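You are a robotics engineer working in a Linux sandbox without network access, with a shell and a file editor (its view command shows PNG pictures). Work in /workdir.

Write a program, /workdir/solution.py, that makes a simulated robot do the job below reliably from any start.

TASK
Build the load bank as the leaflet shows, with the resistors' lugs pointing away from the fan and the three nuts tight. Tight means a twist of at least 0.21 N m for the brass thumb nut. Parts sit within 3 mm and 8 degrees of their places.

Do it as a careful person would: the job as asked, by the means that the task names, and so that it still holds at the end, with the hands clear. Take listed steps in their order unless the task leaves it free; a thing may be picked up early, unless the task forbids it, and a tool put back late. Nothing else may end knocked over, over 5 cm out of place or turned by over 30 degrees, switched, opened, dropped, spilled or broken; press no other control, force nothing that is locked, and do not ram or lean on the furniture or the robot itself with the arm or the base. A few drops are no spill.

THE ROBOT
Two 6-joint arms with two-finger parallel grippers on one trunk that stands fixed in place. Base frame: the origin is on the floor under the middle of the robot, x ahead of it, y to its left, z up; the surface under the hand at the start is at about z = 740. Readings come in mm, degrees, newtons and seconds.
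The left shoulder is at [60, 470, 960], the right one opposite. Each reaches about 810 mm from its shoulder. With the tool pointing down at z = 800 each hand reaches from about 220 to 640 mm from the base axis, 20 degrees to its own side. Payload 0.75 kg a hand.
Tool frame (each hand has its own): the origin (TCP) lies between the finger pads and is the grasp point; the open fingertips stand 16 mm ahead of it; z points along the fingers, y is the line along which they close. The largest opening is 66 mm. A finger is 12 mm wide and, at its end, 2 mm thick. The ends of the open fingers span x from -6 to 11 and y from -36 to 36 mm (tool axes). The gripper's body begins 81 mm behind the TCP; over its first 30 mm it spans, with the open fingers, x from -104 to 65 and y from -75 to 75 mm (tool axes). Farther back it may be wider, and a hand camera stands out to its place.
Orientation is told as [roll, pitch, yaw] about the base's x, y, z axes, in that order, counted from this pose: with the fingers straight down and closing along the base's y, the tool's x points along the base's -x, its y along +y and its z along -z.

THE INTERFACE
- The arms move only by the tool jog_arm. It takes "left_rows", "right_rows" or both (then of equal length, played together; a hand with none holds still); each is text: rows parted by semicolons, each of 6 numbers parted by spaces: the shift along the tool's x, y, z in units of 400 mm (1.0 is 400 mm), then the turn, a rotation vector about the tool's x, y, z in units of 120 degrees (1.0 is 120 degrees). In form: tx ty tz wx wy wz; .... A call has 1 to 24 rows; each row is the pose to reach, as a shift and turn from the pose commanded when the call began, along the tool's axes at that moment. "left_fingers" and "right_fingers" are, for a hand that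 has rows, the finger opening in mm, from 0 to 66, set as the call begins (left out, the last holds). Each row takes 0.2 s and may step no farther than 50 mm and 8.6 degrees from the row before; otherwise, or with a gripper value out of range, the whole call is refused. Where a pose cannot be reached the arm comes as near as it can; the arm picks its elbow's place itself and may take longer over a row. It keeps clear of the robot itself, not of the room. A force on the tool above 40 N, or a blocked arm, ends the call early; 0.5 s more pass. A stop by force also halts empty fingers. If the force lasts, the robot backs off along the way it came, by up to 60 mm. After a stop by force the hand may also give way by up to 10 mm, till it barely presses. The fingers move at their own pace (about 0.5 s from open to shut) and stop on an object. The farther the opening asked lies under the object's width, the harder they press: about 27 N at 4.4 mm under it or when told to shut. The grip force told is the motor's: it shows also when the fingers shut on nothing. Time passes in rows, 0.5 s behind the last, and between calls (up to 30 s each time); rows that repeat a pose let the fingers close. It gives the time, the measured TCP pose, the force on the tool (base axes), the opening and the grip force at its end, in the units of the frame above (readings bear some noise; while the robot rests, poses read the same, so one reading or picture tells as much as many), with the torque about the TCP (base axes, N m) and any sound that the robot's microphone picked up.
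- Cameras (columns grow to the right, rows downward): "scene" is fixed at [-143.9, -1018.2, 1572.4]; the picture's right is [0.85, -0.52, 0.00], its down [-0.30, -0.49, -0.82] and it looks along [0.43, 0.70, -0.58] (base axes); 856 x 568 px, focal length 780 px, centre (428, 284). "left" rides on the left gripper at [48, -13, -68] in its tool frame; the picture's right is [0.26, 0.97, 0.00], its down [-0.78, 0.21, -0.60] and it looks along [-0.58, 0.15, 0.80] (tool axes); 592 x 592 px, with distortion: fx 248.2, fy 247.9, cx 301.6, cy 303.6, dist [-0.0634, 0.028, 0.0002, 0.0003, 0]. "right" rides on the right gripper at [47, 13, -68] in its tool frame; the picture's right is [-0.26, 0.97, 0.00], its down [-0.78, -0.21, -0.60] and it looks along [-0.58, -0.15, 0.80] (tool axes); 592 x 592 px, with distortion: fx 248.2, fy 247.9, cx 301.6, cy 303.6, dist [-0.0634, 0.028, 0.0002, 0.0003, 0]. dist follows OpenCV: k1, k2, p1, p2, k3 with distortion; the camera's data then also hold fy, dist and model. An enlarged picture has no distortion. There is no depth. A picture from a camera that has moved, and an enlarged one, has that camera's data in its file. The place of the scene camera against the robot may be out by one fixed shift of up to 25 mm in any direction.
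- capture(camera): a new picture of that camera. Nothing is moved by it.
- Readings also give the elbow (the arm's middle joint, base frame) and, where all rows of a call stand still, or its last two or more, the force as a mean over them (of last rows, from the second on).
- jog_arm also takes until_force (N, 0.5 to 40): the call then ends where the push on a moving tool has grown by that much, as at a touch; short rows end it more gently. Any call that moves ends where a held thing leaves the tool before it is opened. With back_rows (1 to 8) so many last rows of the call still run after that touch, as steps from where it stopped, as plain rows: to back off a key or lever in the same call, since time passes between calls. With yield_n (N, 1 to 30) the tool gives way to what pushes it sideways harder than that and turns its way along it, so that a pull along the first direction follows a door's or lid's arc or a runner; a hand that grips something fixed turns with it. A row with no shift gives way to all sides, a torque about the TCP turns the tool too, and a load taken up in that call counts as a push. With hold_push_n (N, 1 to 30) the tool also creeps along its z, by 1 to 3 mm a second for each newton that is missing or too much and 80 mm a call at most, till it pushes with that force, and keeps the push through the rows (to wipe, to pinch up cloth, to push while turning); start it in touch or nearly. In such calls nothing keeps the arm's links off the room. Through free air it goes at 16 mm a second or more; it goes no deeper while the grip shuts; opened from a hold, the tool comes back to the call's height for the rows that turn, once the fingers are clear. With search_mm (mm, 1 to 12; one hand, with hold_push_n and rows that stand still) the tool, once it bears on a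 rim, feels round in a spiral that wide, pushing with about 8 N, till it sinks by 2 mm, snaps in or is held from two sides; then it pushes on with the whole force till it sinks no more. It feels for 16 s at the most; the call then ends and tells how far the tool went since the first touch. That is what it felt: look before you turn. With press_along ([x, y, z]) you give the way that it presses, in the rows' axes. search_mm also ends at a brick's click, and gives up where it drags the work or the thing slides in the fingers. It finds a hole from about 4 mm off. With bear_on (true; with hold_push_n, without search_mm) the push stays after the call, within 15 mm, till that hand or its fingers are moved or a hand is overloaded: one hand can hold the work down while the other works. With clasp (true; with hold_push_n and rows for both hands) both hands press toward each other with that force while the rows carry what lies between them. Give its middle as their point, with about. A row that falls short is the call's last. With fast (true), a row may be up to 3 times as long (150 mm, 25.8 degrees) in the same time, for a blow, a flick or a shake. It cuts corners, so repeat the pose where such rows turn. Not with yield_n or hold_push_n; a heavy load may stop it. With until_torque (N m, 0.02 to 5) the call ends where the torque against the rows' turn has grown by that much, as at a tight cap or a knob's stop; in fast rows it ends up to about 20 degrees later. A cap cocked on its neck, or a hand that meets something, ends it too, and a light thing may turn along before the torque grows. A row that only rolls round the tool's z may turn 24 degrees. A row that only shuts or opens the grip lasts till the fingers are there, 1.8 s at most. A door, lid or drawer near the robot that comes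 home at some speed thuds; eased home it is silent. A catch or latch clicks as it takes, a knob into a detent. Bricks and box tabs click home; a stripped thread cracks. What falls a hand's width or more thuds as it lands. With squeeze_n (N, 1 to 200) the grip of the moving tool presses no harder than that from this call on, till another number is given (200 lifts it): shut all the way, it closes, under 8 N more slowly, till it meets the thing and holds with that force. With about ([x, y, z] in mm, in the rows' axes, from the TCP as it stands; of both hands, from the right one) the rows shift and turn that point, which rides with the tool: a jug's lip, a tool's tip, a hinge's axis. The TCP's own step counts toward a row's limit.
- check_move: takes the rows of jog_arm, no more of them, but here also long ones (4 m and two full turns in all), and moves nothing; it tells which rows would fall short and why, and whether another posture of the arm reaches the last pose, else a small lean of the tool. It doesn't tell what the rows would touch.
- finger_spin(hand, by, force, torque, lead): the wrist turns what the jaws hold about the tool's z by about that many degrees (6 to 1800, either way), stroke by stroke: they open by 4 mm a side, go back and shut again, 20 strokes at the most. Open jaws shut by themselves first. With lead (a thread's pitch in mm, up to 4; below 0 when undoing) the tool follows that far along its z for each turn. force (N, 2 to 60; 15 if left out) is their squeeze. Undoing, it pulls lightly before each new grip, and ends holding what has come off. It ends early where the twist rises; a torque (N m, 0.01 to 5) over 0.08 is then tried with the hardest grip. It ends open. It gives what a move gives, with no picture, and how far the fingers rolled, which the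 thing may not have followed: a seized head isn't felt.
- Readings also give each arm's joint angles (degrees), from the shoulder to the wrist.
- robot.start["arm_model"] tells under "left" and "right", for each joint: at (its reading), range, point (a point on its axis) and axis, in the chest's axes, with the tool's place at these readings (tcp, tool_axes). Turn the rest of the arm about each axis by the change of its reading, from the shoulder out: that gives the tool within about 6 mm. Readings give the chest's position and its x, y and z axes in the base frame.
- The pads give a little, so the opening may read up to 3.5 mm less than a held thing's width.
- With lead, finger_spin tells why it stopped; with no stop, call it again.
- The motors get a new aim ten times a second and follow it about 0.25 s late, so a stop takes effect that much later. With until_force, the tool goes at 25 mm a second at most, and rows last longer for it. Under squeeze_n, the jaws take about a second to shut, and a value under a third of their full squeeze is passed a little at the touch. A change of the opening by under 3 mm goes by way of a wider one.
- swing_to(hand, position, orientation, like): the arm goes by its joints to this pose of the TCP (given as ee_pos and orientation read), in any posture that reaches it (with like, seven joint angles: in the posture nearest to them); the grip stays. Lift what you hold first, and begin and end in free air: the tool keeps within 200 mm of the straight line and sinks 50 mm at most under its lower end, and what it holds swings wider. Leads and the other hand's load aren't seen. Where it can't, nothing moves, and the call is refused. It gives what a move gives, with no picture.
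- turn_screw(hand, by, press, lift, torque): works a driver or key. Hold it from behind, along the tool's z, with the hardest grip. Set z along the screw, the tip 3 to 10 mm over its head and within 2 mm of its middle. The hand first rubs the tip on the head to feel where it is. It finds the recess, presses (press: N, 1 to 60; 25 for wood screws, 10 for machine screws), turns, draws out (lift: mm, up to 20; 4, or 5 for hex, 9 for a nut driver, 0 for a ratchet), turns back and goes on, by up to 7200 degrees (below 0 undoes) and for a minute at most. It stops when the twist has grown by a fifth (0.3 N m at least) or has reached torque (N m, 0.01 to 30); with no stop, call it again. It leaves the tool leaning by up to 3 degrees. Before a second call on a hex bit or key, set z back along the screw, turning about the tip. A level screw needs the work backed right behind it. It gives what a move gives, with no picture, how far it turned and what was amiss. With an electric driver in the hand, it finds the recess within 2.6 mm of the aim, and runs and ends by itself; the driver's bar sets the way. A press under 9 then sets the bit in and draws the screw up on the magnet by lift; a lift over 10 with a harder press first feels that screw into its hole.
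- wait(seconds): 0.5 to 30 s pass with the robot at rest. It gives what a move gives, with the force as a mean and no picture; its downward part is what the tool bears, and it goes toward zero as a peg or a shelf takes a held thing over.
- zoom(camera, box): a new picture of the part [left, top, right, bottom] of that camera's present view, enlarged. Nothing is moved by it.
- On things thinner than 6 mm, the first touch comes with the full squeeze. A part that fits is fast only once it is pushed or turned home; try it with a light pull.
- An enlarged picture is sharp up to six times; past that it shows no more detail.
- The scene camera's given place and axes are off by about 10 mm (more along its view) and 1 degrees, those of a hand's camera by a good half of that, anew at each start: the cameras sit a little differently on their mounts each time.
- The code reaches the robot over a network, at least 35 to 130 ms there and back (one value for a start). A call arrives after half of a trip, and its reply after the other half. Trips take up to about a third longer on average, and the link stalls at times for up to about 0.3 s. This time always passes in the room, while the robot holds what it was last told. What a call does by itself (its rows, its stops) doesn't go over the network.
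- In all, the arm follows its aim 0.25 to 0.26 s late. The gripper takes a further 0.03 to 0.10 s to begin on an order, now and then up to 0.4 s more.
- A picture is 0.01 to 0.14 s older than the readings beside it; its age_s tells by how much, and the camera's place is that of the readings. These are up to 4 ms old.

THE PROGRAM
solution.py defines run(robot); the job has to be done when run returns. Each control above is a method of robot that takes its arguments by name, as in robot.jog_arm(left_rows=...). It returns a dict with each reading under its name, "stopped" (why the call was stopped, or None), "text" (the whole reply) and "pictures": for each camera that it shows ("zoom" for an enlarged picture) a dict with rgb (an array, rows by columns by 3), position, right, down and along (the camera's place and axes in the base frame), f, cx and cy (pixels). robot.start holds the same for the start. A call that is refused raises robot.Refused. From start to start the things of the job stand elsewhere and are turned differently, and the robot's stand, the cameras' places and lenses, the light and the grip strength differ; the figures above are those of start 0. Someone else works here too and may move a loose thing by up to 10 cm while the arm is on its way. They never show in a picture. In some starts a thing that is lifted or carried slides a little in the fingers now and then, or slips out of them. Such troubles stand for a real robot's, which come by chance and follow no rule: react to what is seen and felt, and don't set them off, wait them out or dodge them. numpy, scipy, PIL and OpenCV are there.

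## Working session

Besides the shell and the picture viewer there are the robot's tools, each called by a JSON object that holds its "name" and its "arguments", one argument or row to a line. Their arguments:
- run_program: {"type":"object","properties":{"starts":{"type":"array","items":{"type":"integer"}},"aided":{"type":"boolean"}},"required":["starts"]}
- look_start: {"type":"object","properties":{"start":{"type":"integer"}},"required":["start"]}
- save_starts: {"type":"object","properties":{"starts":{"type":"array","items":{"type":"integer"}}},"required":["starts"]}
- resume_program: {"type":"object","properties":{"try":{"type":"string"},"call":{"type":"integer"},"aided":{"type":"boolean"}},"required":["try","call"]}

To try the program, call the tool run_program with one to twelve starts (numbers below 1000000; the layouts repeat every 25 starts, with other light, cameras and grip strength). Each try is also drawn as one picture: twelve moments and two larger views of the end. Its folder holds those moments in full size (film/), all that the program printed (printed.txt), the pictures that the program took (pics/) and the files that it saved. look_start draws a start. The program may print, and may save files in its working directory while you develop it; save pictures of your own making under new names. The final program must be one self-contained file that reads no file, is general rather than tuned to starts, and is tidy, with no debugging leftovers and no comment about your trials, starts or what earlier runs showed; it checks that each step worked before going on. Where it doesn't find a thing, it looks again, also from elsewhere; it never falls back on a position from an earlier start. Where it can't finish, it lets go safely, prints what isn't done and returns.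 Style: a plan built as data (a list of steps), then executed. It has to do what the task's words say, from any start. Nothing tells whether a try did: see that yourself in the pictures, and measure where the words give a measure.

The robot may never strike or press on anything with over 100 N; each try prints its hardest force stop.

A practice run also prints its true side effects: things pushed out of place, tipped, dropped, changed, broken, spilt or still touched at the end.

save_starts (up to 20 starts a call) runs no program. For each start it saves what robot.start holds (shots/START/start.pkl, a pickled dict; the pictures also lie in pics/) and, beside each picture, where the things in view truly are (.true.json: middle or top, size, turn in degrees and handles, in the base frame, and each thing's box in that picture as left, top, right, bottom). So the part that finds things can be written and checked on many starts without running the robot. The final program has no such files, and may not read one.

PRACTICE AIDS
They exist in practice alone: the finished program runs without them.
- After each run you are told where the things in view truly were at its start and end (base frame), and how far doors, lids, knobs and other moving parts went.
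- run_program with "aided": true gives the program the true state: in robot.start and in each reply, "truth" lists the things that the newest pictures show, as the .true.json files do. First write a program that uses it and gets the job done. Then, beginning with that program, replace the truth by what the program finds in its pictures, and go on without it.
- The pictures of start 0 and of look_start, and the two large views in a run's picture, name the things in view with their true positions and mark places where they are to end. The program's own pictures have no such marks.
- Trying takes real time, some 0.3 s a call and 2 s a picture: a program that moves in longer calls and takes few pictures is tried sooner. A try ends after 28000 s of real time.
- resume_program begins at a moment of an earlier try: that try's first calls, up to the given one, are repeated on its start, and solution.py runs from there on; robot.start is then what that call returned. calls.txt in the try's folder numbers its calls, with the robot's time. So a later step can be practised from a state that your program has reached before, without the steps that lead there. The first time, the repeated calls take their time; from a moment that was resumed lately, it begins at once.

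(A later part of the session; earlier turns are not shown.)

```bash
cd /workdir && wc -l src/*.py dev/logs.py && cat src/20_kit.py
```

```text
   223 src/10_geom.py
   186 src/20_kit.py
   188 src/30_vision.py
   294 src/35_survey.py
   436 src/40_arm.py
   202 src/50_plan.py
    58 src/60_steps.py
   139 src/70_cell.py
   155 src/75_watch.py
   242 src/80_hands.py
   192 src/85_nuts.py
   187 src/90_job.py
    46 dev/logs.py
  2548 total
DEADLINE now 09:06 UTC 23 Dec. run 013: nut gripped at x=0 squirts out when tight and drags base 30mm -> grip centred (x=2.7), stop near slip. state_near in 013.
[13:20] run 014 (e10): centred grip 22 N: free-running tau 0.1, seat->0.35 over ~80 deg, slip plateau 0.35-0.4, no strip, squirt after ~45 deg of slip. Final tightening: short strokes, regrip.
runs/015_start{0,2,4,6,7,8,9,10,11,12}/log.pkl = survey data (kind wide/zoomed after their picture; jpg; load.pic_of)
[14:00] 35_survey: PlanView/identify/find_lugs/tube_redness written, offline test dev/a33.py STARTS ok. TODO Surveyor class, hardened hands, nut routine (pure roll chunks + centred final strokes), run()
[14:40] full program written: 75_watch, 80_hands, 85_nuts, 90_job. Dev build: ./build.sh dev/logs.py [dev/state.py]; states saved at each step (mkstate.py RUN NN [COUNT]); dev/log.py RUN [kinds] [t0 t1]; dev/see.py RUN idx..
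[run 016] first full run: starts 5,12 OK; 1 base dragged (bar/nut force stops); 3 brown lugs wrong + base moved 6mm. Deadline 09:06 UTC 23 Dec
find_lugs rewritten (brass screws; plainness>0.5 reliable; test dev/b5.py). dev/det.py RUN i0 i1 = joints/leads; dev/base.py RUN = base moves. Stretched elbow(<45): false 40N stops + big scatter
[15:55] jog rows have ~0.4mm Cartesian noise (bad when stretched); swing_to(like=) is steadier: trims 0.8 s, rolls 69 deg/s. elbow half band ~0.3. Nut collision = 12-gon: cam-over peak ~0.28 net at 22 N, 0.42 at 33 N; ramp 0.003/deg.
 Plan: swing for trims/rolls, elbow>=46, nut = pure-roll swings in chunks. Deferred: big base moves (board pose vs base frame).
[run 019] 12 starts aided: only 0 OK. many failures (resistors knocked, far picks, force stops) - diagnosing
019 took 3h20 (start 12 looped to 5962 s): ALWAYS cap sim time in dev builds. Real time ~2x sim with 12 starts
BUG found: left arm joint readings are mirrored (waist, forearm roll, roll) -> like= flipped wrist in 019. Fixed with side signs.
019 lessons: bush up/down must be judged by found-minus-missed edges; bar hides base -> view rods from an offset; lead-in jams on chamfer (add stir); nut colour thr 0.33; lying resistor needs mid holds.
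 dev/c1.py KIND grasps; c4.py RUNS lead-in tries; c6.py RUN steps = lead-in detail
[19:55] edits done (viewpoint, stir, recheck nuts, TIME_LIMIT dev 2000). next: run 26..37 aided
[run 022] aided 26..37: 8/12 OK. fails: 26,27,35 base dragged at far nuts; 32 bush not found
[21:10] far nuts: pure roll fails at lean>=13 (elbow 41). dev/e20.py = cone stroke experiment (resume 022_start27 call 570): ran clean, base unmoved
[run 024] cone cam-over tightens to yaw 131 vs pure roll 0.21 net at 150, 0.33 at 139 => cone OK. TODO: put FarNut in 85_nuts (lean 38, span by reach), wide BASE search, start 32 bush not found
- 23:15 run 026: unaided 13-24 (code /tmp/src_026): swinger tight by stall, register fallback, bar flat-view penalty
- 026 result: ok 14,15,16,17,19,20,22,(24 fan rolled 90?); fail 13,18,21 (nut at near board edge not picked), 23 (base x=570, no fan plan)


# ======================================================================================
# The kit. Its frame has the origin on the board under the middle of the base; x points
# from the rods to the fan, z up. A part's frame stands at the middle of its underside.
# ======================================================================================

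PLATE, ROD_TOP, ROD_X, ROD_Y, POCKET_X, POCKET_TOP = 10.0, 140.0, -25.0, (65, 0, -65), 41.1, 23.9
BOARD_X, BOARD_Y, TABLE = (-200, 150), (-390, 390), -8.0
FLANGE, BUSH_HEIGHT, TUBE_HEIGHT, BAR_HEIGHT, NUT_HEIGHT, HUB = 10.0, 17.0, 90.0, 6.0, 15.0, 5.0
LUG_Z, SCREW_X = (9.8, 80.2), 24.6

BUSH = Shape(
    [drum(15, 0, FLANGE, sides=24),
     Hull(np.r_[ring_points(9, FLANGE, 16), ring_points(9, 14, 16), ring_points(7.5, BUSH_HEIGHT, 16)])],
    [rim(15, 0, 48), rim(15, FLANGE, 48), rim(9, FLANGE, 16), rim(7.5, BUSH_HEIGHT, 20),
     rim(4.8, 0, 14), rim(3.5, 1.3, 12), rim(4.8, BUSH_HEIGHT, 10), rim(3.5, BUSH_HEIGHT - 1.3, 8)],
    [(0, 0, 15, 1, FLANGE - 1, 4), (0, 0, 9, FLANGE + 1, 14, 2)])
NUT = Shape(
    [drum(14, HUB, NUT_HEIGHT, sides=24), drum(8, 0, HUB)],
    [rim(14, HUB, 61), rim(14, NUT_HEIGHT, 61), rim(3.35, NUT_HEIGHT, 24), rim(8, 0, 20), rim(3.35, 0, 16)],
    [(0, 0, 14.2, HUB + 1, NUT_HEIGHT - 1, 5)])
TUBE = Shape(
    [drum(16, 0, TUBE_HEIGHT, sides=24)],
    [rim(16, z, 44, -1) for z in (0, TUBE_HEIGHT)] + [rim(9.35, z, 30, 1) for z in (1, TUBE_HEIGHT - 1)]
    + [rim(16.1, z, 24) for z in (2.8, TUBE_HEIGHT - 2.8)]
    + [rim(16.6, z + side * 4.05, 24) for z in LUG_Z for side in (-1, 1)],
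    [(0, 0, 16.2, 15, 75, 14)], spacing=8)
LUGS = Shape(TUBE.hulls + [box(16, 29, -1, 1, z - 3.9, z + 3.9) for z in LUG_Z],
             [box_edges(17.5, 28.8, -1, 1, z - 3.9, z + 3.9, 2.5) for z in LUG_Z], spacing=900)
RESISTOR = Shape(LUGS.hulls, [TUBE.sharp, LUGS.sharp], TUBE.tubes, spacing=8)
FAN = Shape([box(-12.5, 12.5, -30, 30, 0, 60)], [box_edges(-12.5, 12.5, -30, 30, 0, 60, 3)])
BAR = Shape(
    [box(-17, 17, -88, 88, 0, BAR_HEIGHT)],
    [box_edges(-17, 17, -88, 88, 0, BAR_HEIGHT, 5)] + [rim(4, BAR_HEIGHT, 20, y=y) for y in ROD_Y])

POCKET = [box(23.6, 58.6, s * 30.6, s * 35.1, PLATE, POCKET_TOP) for s in (-1, 1)] + [
    box(x, x + 4.4, -35.1, 35.1, PLATE, POCKET_TOP) for x in (23.6, 54.2)]
BASE = Shape(
    [box(-65, 65, -105, 105, 0, PLATE)] + POCKET
    + [Hull(np.r_[ring_points(3, PLATE, 8, ROD_X, y), ring_points(3, ROD_TOP - 1.5, 8, ROD_X, y),
                  ring_points(2, ROD_TOP, 8, ROD_X, y)]) for y in ROD_Y],
    [outline(-64.6, 64.6, -104.5, 104.5, PLATE, 6), outline(28, 54.2, -30.6, 30.6, PLATE, 8)]
    + [outline(23.6, 58.6, -35.1, 35.1, z, 6) for z in (PLATE, POCKET_TOP)]
    + [rim(2, ROD_TOP, 10, x=ROD_X, y=y) for y in ROD_Y],
    [(ROD_X, y, r, z0, z1, n) for y in ROD_Y for r, z0, z1, n in ((3, 14, 118, 14), (2.9, 121, 138, 8))])
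RODS_ALONE = Shape(BASE.hulls[1:], spacing=900)
BOARD = Shape([box(*BOARD_X, *BOARD_Y, TABLE, 0)], [outline(*BOARD_X, *BOARD_Y, 0, 14)], spacing=900)
KIT = Shape(BASE.hulls + BOARD.hulls, [BASE.sharp, BOARD.sharp], BASE.tubes, spacing=900)
PEGS = Shape([drum(9, 0, 13, -25, y, sides=8) for y in (200, 280, -200)]
             + [drum(3.5, 0, 13, -125, y, sides=6) for y in (180, 240, 300)]
             + [drum(16, 0, 9, -125, y, sides=12) for y in (-180, -240, -300)]
             + [box(49, 101, y - 4, y + 4, 0, 12) for y in (217, 283)])
ROOM = Shape([box(-235, 900, -900, 900, -60, TABLE), BOARD.hulls[0],
              Hull([(x, y, z) for x, z in ((183, TABLE), (265, 300), (900, TABLE), (900, 300))
                    for y in (-420, 420)])], spacing=2000)

# The platform that the arms stand on, in the robot's frame.
PLATFORM = Shape([box(100, 192, -620, 620, 745, 825)], spacing=24)

# The hand, in its tool frame. GRIP is the middle between the fingertips.
# Its camera sees them along TO_FINGERS, and sees best along CLEAR_VIEW, past them.
DOWN, GRIP, OPEN = np.diag([-1.0, 1, -1, 1]), np.array([2.7, 0, 15.5]), 66.0
TO_FINGERS, CLEAR_VIEW = unit((-0.54, 0, 1)), unit((-0.3, 0, 1))


def finger_edges(width):
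    """The straight edges that outline the fingers in their hand's camera (tool frame)."""
    edges = []
    for s in (-1, 1):
        y = s * width / 2
        edges += [line((7.64, y + s * 1.99, 16.25), (13.97, y + s * 15.63, -15), 20),
                  line((7.64, y, 16.25), (-2.23, y, 16.25), 10),
                  line((-2.23, y, 16.25), (-13.38, y + s * 3.09, -15), 20)]
    return edges


def finger_hulls(width):
    section = [(16.25, -2.3, 7.7, 0, 2), (-15, -13.4, 14, 3.1, 15.7), (-36, -21, 25, 5, 25),
               (-52, -27, 25, 6.6, 28), (-80, -25, 16, 9, 28)]
    return [Hull([(x, s * (width / 2 + y), z) for z, x0, x1, y0, y1 in part
                  for x in (x0, x1) for y in (y0, y1)])
            for s in (-1, 1) for part in (section[:2], section[1:])]


def fingers(width):
    return Shape(finger_hulls(width), finger_edges(width), spacing=900)


@functools.lru_cache(maxsize=None)
def hand_shape(width, camera_y):
    """Fingers, rail, wrist, the camera on its stalk and the bracket opposite (tool frame)."""
    return Shape(finger_hulls(width) + [
        box(-30, 21, -78, 78, -108, -76), box(-35, 35, -35, 35, -225, -106),
        box(40, 69, camera_y - 15, camera_y + 15, -92, -59),
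        box(19, 45, camera_y - 8, camera_y + 8, -100, -76),
        box(-108, -52, -27, 27, -149, -91), box(-55, -28, -16, 16, -137, -104)], spacing=900)


FOREARM_SHAPE = Shape([box(-300, 25, -36, 36, -36, 36)], spacing=900)


class Kind:
    """A sort of part: how many the kit has, its shape, the share of its edges that shows when it
    is plainly seen, the ways in which it can be held and those in which it rests. A hold is
    (point, headings of the hand, width there, cost)."""

    def __init__(self, name, count, shape, plain, holds, rests):
        self.name, self.count, self.shape, self.plain, self.rests = name, count, shape, plain, rests
        leans = np.arange(-180, 180, 7.5)
        table = [(shift(point) @ turn(Z, yaw) @ turn(Y, leans) @ DOWN @ shift(-GRIP), width, cost)
                 for point, yaws, width, cost in holds for yaw in yaws]
        self.grasps = np.concatenate([row[0] for row in table])
        self.widths, self.costs = (np.repeat([row[k] for row in table], len(leans)) for k in (1, 2))

    def usable(self):
        """The grasps in which the hand touches the part with its fingertips alone."""
        usable = np.ones(len(self.grasps), bool)
        for width in set(self.widths):
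            chosen = self.widths == width
            points = apply(inv(self.grasps[chosen]), self.shape.points)
            depth = [hull.distance(points).min(1) for hull in hand_shape(round(width + 7), 0).hulls]
            usable[chosen] = np.min(depth, 0) > 2.3
        return usable


AROUND = range(0, 360, 15)
UPRIGHT = np.eye(4)


def lying(shape, radius):
    return shift(0, 0, radius) @ turn(X, 90) @ shift(0, 0, -shape.middle[2])


def inverted(shape):
    return shift(0, 0, 2 * shape.middle[2]) @ turn(X, 180)


KINDS = {kind.name: kind for kind in [
    Kind("fan", 1, FAN, 0.58, [((0, y, z), (90, 270), 25, abs(y) / 40 + abs(z - 42) / 40)
                               for y in (0, -17, 17) for z in (42, 18)]
         + [((0, 0, z), (0, 180), 60, 3) for z in (42, 18)],
         [UPRIGHT, shift(0, 0, 12.5) @ turn(Y, 90) @ shift(0, 0, -30)]),
    Kind("tie bar", 1, BAR, 0.75, [((0, y, z), (90, 270), 34, abs(y) / 25 + z / 10)
                                   for y in (0, -16, 16, -48, 48, -58, 58) for z in (2.5, 4.7)], [UPRIGHT]),
    Kind("bush", 6, BUSH, 0.74, [((0, 0, 5), AROUND, 30, 0)], [UPRIGHT, inverted(BUSH), lying(BUSH, 15)]),
    Kind("nut", 3, NUT, 0.58, [((0, 0, 8.5), AROUND, 28, 0)], [UPRIGHT, inverted(NUT), lying(NUT, 14)]),
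    Kind("resistor", 3, RESISTOR, 0.58,
         [((0, 0, z), [yaw for yaw in AROUND if abs(wrap(2 * yaw)) <= 90], 32, 0) for z in (18, 72)]
         + [((0, 0, z), (60, 120, 240, 300), 32, 1) for z in (36, 54)],
         [UPRIGHT] + [lying(RESISTOR, 16.5) @ turn(Z, lugs) for lugs in (-31, 211)])]}


class Thing:
    """A part and where it was last seen; once it is built in, `step` tells by which step. Of a
    resistor, `lugs` tells whether they have been seen and `tints` what colour it showed."""

    def __init__(self, kind, pose):
        self.kind, self.pose, self.step = kind, pose, None
        self.lugs, self.tints = False, [(0.0, 0.05)]

    @property
    def shape(self):
        return self.kind.shape

    @property
    def middle(self):
        return apply(self.pose, self.shape.middle)

    @property
    def corners(self):
        return apply(self.pose, self.shape.corners)

    @property
    def redness(self):
        """Below nought for a green tube, about nought for a black and above for a brown one."""
        red, squareness = np.array(self.tints).T
        return np.sum(red * squareness ** 3) / np.sum(squareness ** 4)

    @property
    def rise(self):
        """How far it has to be lifted to come free: off the ground, or off a rod as well."""
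        rods = np.array([(ROD_X, y, z) for y in ROD_Y for z in np.arange(PLATE, ROD_TOP, 3)])
        threaded = self.shape.hulls[0].distance(apply(inv(self.pose), rods)).min() < -1
        return max(45.0, threaded * (ROD_TOP + 14 - self.corners[:, 2].min()))
```

```bash
cd /workdir && cat src/50_plan.py src/60_steps.py
```

```text
# ======================================================================================
# Planning: which hand takes a part how, and whether it has to be set down on the way.
# ======================================================================================

def gap(shape, T, other, U):
    """Distance between two shapes in their poses, as far as it is under 30 mm."""
    least = 30.0
    for a, b, M in ((shape, other, inv(T) @ U), (other, shape, inv(U) @ T)):
        points = apply(M, b.points)
        points = points[np.all((points > a.low - least) & (points < a.high + least), 1)]
        if len(points):
            least = min(least, a.distance(points).min())
    return least


class Space:
    """What stands in the way of an arm, leaving out some things."""

    def __init__(self, things, without=()):
        self.solids = [(BASE, UPRIGHT), (PEGS, UPRIGHT)] + [
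            (thing.shape, thing.pose) for thing in things if thing not in without]

    def around(self, shape, T, skip=0):
        middle = apply(T, shape.middle)
        return min([gap(shape, T, other, U) for other, U in self.solids[skip:]
                    if norm(apply(U, other.middle) - middle) < shape.radius + other.radius + 30] + [30])

    def room(self, arm, T, width, q):
        """Clearance of the hand and forearm; the fingertips may come nearer to the ground."""
        hand = hand_shape(round(width), arm.camera_y)
        frames = links(arm.name, q)
        forearm = inv(arm.deviation.frame) @ frames[3]
        ground = ROOM.distance(np.r_[apply(T, hand.corners), apply(forearm, FOREARM_SHAPE.corners)])
        own = gap(hand, frames[-1], PLATFORM, UPRIGHT) - 8 if place(frames[-1])[0] < 470 else 30
        return min(self.around(hand, T), self.around(FOREARM_SHAPE, forearm), 2 + 4 * ground.min(), own)


def lean_of(T):
    return angle_between(T[..., :3, 2], -Z)


class Station:
    """A pose in which a part is taken or left, and how high the hand goes straight up from it."""

    def __init__(self, pose, rise=45.0, cost=0.0, margin=16, seat=False):
        self.pose, self.rise, self.cost, self.margin, self.seat = pose, rise, cost, margin, seat


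class Leg:
    """One carry: an arm takes a thing with one of its kind's grasps and brings it to a station."""

    def __init__(self, arm, thing, grasp, station, opening, cost):
        self.arm, self.thing, self.station, self.opening, self.cost = arm, thing, station, opening, cost
        self.index, self.grasp, self.width = grasp, thing.kind.grasps[grasp], thing.kind.widths[grasp]


class Planner:
    """Finds the cheapest chain of carries that brings a thing to one of the goal stations."""

    CARRY = 2.5

    def __init__(self, arms, things, thing, failures=()):
        self.arms, self.thing, self.kind, self.failures = list(arms), thing, thing.kind, failures
        self.space = Space(things, [thing])

    def estimate(self, stations):
        """Costs by station, arm and grasp, as far as reach and posture tell them, and a key
        for each station and grasp that is the same where the hand's way is the same."""
        poses, rises = np.array([s.pose for s in stations]), np.array([s.rise for s in stations])
        down = -np.einsum("si,gi->sg", poses[:, 2, :3], self.kind.grasps[:, :3, 2])
        skew = np.abs(np.einsum("si,gi->sg", poses[:, 2, :3], self.kind.grasps[:, :3, 1]))
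        s, g = np.nonzero((down > np.cos(np.radians(68))) & (skew < 0.2) & self.kind.usable)
        tools = poses[s] @ self.kind.grasps[g]
        marks = np.c_[place(tools), 50 * tools[:, :3, 0], 50 * tools[:, :3, 2], rises[s], self.kind.widths[g]]
        _, some, key = np.unique((marks + 0.13).round() @ np.sqrt(np.arange(2, 13) ** 2 + 1),
                                 return_index=True, return_inverse=True)
        keys = np.full(down.shape, -1)
        keys[s, g] = key
        common = (np.square(lean_of(tools) / 55) + 4 * skew[s, g] + self.kind.costs[g] / 2
                  + np.array([station.cost for station in stations])[s])
        if self.kind.shape is BAR:  # seen end on, the bar cannot be lined up with the rods
            flat = angle_between(tools[:, :3, :3] @ TO_FINGERS, -Z)
            common += np.square(np.maximum(flat - 52, 0) / 12) * np.array([station.seat for station in stations])[s]
        for failed in self.failures:
            apart = norm(place(tools) - place(failed), axis=1) + 0.7 * norm(rotvec(tools @ inv(failed)), axis=1)
            common += 1.5 * np.exp(-np.square(apart / 25))
        ends = tools[some], shift(np.outer(rises[s][some], Z)) @ tools[some]
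        costs = np.full((len(stations), len(self.arms), len(self.kind.grasps)), np.inf, np.float32)
        for a, arm in enumerate(self.arms):
            low, high = (strain(joint_angles(arm.name, arm.deviation.frame @ T)) for T in ends)
            costs[s, a, g] = common + np.maximum(low, high)[key]
        return costs, keys

    def surcharge(self, station, arm, g):
        """What a closer look adds to the estimate (infinite where the hand has no room), and
        how far the fingers may open there."""
        heights = np.linspace(0, station.rise, int(station.rise / 16) + 2)
        tools = shift(np.outer(heights, Z)) @ station.pose @ self.kind.grasps[g]
        qs = arm.joints(tools)
        best = np.inf, OPEN
        for margin in sorted({station.margin, 8}, reverse=True):
            opening, room = min(OPEN, self.kind.widths[g] + margin), 30 * np.isfinite(strain(qs)).all()
            for T, q in zip(tools, qs):
                room = min(room, self.space.room(arm, T, opening, q)) if room > 2 else room
            if room > 2 and best[0] > 0.4:
                cost = 0.4 * (margin < station.margin) + 1.2 * step_up(-room, -10, -2) ** 2
                best = min(best, (cost, opening))
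        return best

    def solve(self, goals, stops=(), limit=np.inf):
        """The first leg of the best chain that costs less than the limit, or None."""
        stations = [Station(self.thing.pose, self.thing.rise), *goals, *stops]
        (costs, keys), openings = self.estimate(stations), {}
        for _ in range(2500):
            total, chain = self.best_chain(costs, 1 + len(goals))
            if total >= limit:
                break
            fresh = [(s, a, g) for s, a, g in chain if (keys[s, g], a) not in openings]
            if not fresh:
                (_, a, g), (s, _, _) = chain[:2]
                return Leg(self.arms[a], self.thing, g, stations[s], openings[keys[0, g], a], total)
            for s, a, g in fresh:
                if (keys[s, g], a) not in openings:
                    extra, openings[keys[s, g], a] = self.surcharge(stations[s], self.arms[a], g)
                    costs[:, a][keys == keys[s, g]] += extra
                    if np.isinf(extra):
                        break
        return None

    def best_chain(self, costs, first):
        """Cost and nodes (station, arm, grasp) of the best chain with up to two stops."""
        flat = costs.reshape(len(costs), -1)
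        goals, stops = flat[1:first], flat[first:]
        to_go = [goals.min(0)]
        at_stop = []
        for _ in range(2 if len(stops) else 0):
            at_stop.append((stops + to_go[-1]).min(1) + self.CARRY)
            to_go.append((stops + at_stop[-1][:, None]).min(0))
        totals = flat[0] + np.array(to_go)
        level, hold = np.unravel_index(np.argmin(totals), totals.shape)
        total, nodes = totals[level, hold], [(0, hold)]
        for k in reversed(range(level)):
            stop = np.argmin(stops[:, hold] + at_stop[k])
            nodes.append((first + stop, hold))
            hold = np.argmin(stops[stop] + to_go[k])
            nodes.append((first + stop, hold))
        nodes.append((1 + np.argmin(goals[:, hold]), hold))
        return total, [(s, *divmod(hold, costs.shape[2])) for s, hold in nodes]

    def free_spots(self, count):
        """Open places on the board, well apart, the roomiest and most central first."""
        grid = plan_grid((-150, 101), (-340, 341), 0, 15).reshape(-1, 3)
        solid = np.concatenate([apply(T, shape.points) for shape, T in self.space.solids])
        need = self.kind.shape.radius * (self.kind.name == "tie bar") + 30
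        distance = np.array([(norm(solid[:, :2] - p[:2], axis=1) - 0.2 * solid[:, 2]).min() for p in grid])
        middle = place(inv(self.arms[0].deviation.frame) @ shift(360, 0, 750))
        worth = np.minimum(distance - min(need, 50), 25) - norm(grid - middle, axis=1) / 12
        spots = []
        for k in np.argsort(-worth):
            if distance[k] > 24 and all(norm(grid[k] - p) > 75 for p in spots):
                spots.append(grid[k])
        return spots[:count]

    def stops(self, rests, count):
        """Stations at which the thing can be set down to be taken anew."""
        found = []
        for spot, rest, yaw in itertools.product(self.free_spots(count), rests, range(0, 360, 30)):
            pose = shift(spot) @ turn(Z, yaw) @ rest
            corners = apply(pose, self.kind.shape.corners)
            room = self.space.around(self.kind.shape, pose)
            if room > 10 and corners[:, 0].min() > BOARD_X[0] - 15:
                found.append(Station(pose, cost=0.3 * (1 - room / 30) + (lean_of(rest) % 180 > 1)))
        return found

    def level_rests(self, *poses):
        """The rests that need little or no turning over from one of the poses."""
        angles = [min(angle_between(rest[2, :3], T[2, :3]) for T in poses) for rest in self.kind.rests]
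        return [rest for rest, angle in zip(self.kind.rests, angles) if angle <= max(30, min(angles))]

    def aside(self, avoid=()):
        """A carry that takes the thing out of the way, to a place well off some points."""
        stops = [stop for stop in self.stops(self.level_rests(self.thing.pose), 10)
                 if all(norm((place(stop.pose) - point)[:2]) > 110 for point in avoid)]
        return self.solve(stops) if stops else None

    def drop_off(self, leg):
        """A station at which the thing can be left as the leg's hand holds it, or None."""
        stops = self.stops(self.kind.rests, 6)
        costs = self.estimate(stops)[0][:, self.arms.index(leg.arm), leg.index] if stops else []
        return next((stops[k] for k in np.argsort(costs) if np.isfinite(costs[k])
                     and self.surcharge(stops[k], leg.arm, leg.index)[0] < 1), None)

    def plan(self, goals):
        direct = self.solve(goals)
        if direct is not None and direct.cost < self.CARRY + 1:
            return direct
        limit = np.inf if direct is None else direct.cost
        level = self.level_rests(self.thing.pose, goals[0].pose)
        return (self.solve(goals, self.stops(level, 5), limit) or direct
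                or self.solve(goals, self.stops(self.kind.rests, 8)))


# ======================================================================================
# The job, as the leaflet shows it.
# ======================================================================================

class Step:
    """A part and its seat; the turns about the upright that suit it there; the height at which
    its underside meets the rod or pocket that leads it in; how far over its seat it may be let
    go; the redness of the resistor that is meant; and whether it is then screwed tight."""

    def __init__(self, title, kind, seat, yaws, entry=ROD_TOP, drops=(0,), redness=None, tighten=False):
        self.title, self.kind, self.seat, self.yaws = title, KINDS[kind], seat, yaws
        self.entry, self.drops, self.redness, self.tighten = entry, drops, redness, tighten
        self.floor = apply(seat, self.kind.shape.corners)[:, 2].min()
        self.mouth = apply(inv(seat), np.r_[place(seat)[:2], self.floor])

    def seats(self):
        return [nudge(self.seat, (0, 0, 0, 0, 0, yaw)) for yaw in self.yaws]

    def goals(self):
        return [Station(up(drop, seat), self.entry - self.floor - drop + 14, drop / 40, 8, seat=True)
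                for seat in self.seats() for drop in self.drops]

    def miss(self, pose):
        """How far a part in a pose has its mouth beside and above its seat, and is turned."""
        off = apply(pose, self.mouth) - apply(self.seat, self.mouth)
        turned = angle_between(pose[:3, 2], self.seat[:3, 2])
        if self.yaws is not AROUND:
            turned = min(norm(rotvec(pose @ inv(seat))) for seat in self.seats())
        return norm(off[:2]), off[2], turned

    def is_met_by(self, pose):
        """Whether a part is in its seat; for a nut, on its thread."""
        beside, above, turned = self.miss(pose)
        return beside < 3 and -3.5 < above < (12 if self.tighten else 3.5) and turned < (9 if self.tighten else 5.5)


def on_rod(y, z, pose=UPRIGHT):
    return shift(ROD_X, y, z) @ pose


TUBE_FOOT = PLATE + FLANGE
BAR_FOOT = TUBE_FOOT + TUBE_HEIGHT + FLANGE
RODS = dict(zip(("left", "middle", "right"), ROD_Y))
TUBES = {"left": ("green", -1.0), "middle": ("brown", 1.0), "right": ("black", 0.05)}
STEPS = (
    [Step("fan in its pocket", "fan", shift(POCKET_X, 0, PLATE), (0, 180), entry=POCKET_TOP + 10)]
    + [Step(f"lower bush on the {rod} rod", "bush", on_rod(y, PLATE), AROUND, drops=(0, 14, 28, 42))
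       for rod, y in RODS.items()]
    + [Step(f"{colour} resistor on the {rod} rod", "resistor", on_rod(RODS[rod], TUBE_FOOT, turn(Z, 180)),
            (0,), redness=redness) for rod, (colour, redness) in TUBES.items()]
    + [Step(f"upper bush on the {rod} rod", "bush", on_rod(y, BAR_FOOT, turn(X, 180)), AROUND)
       for rod, y in RODS.items()]
    + [Step("tie bar over the rods", "tie bar", on_rod(0, BAR_FOOT), (0, 180))]
    + [Step(f"nut tight on the {rod} rod", "nut", on_rod(y, BAR_FOOT + BAR_HEIGHT), AROUND, drops=(8,),
            tighten=True) for rod, y in RODS.items()])
PLAN = STEPS + STEPS[-3:-1]  # the last nut may ease the first two, so they are gone over again
```

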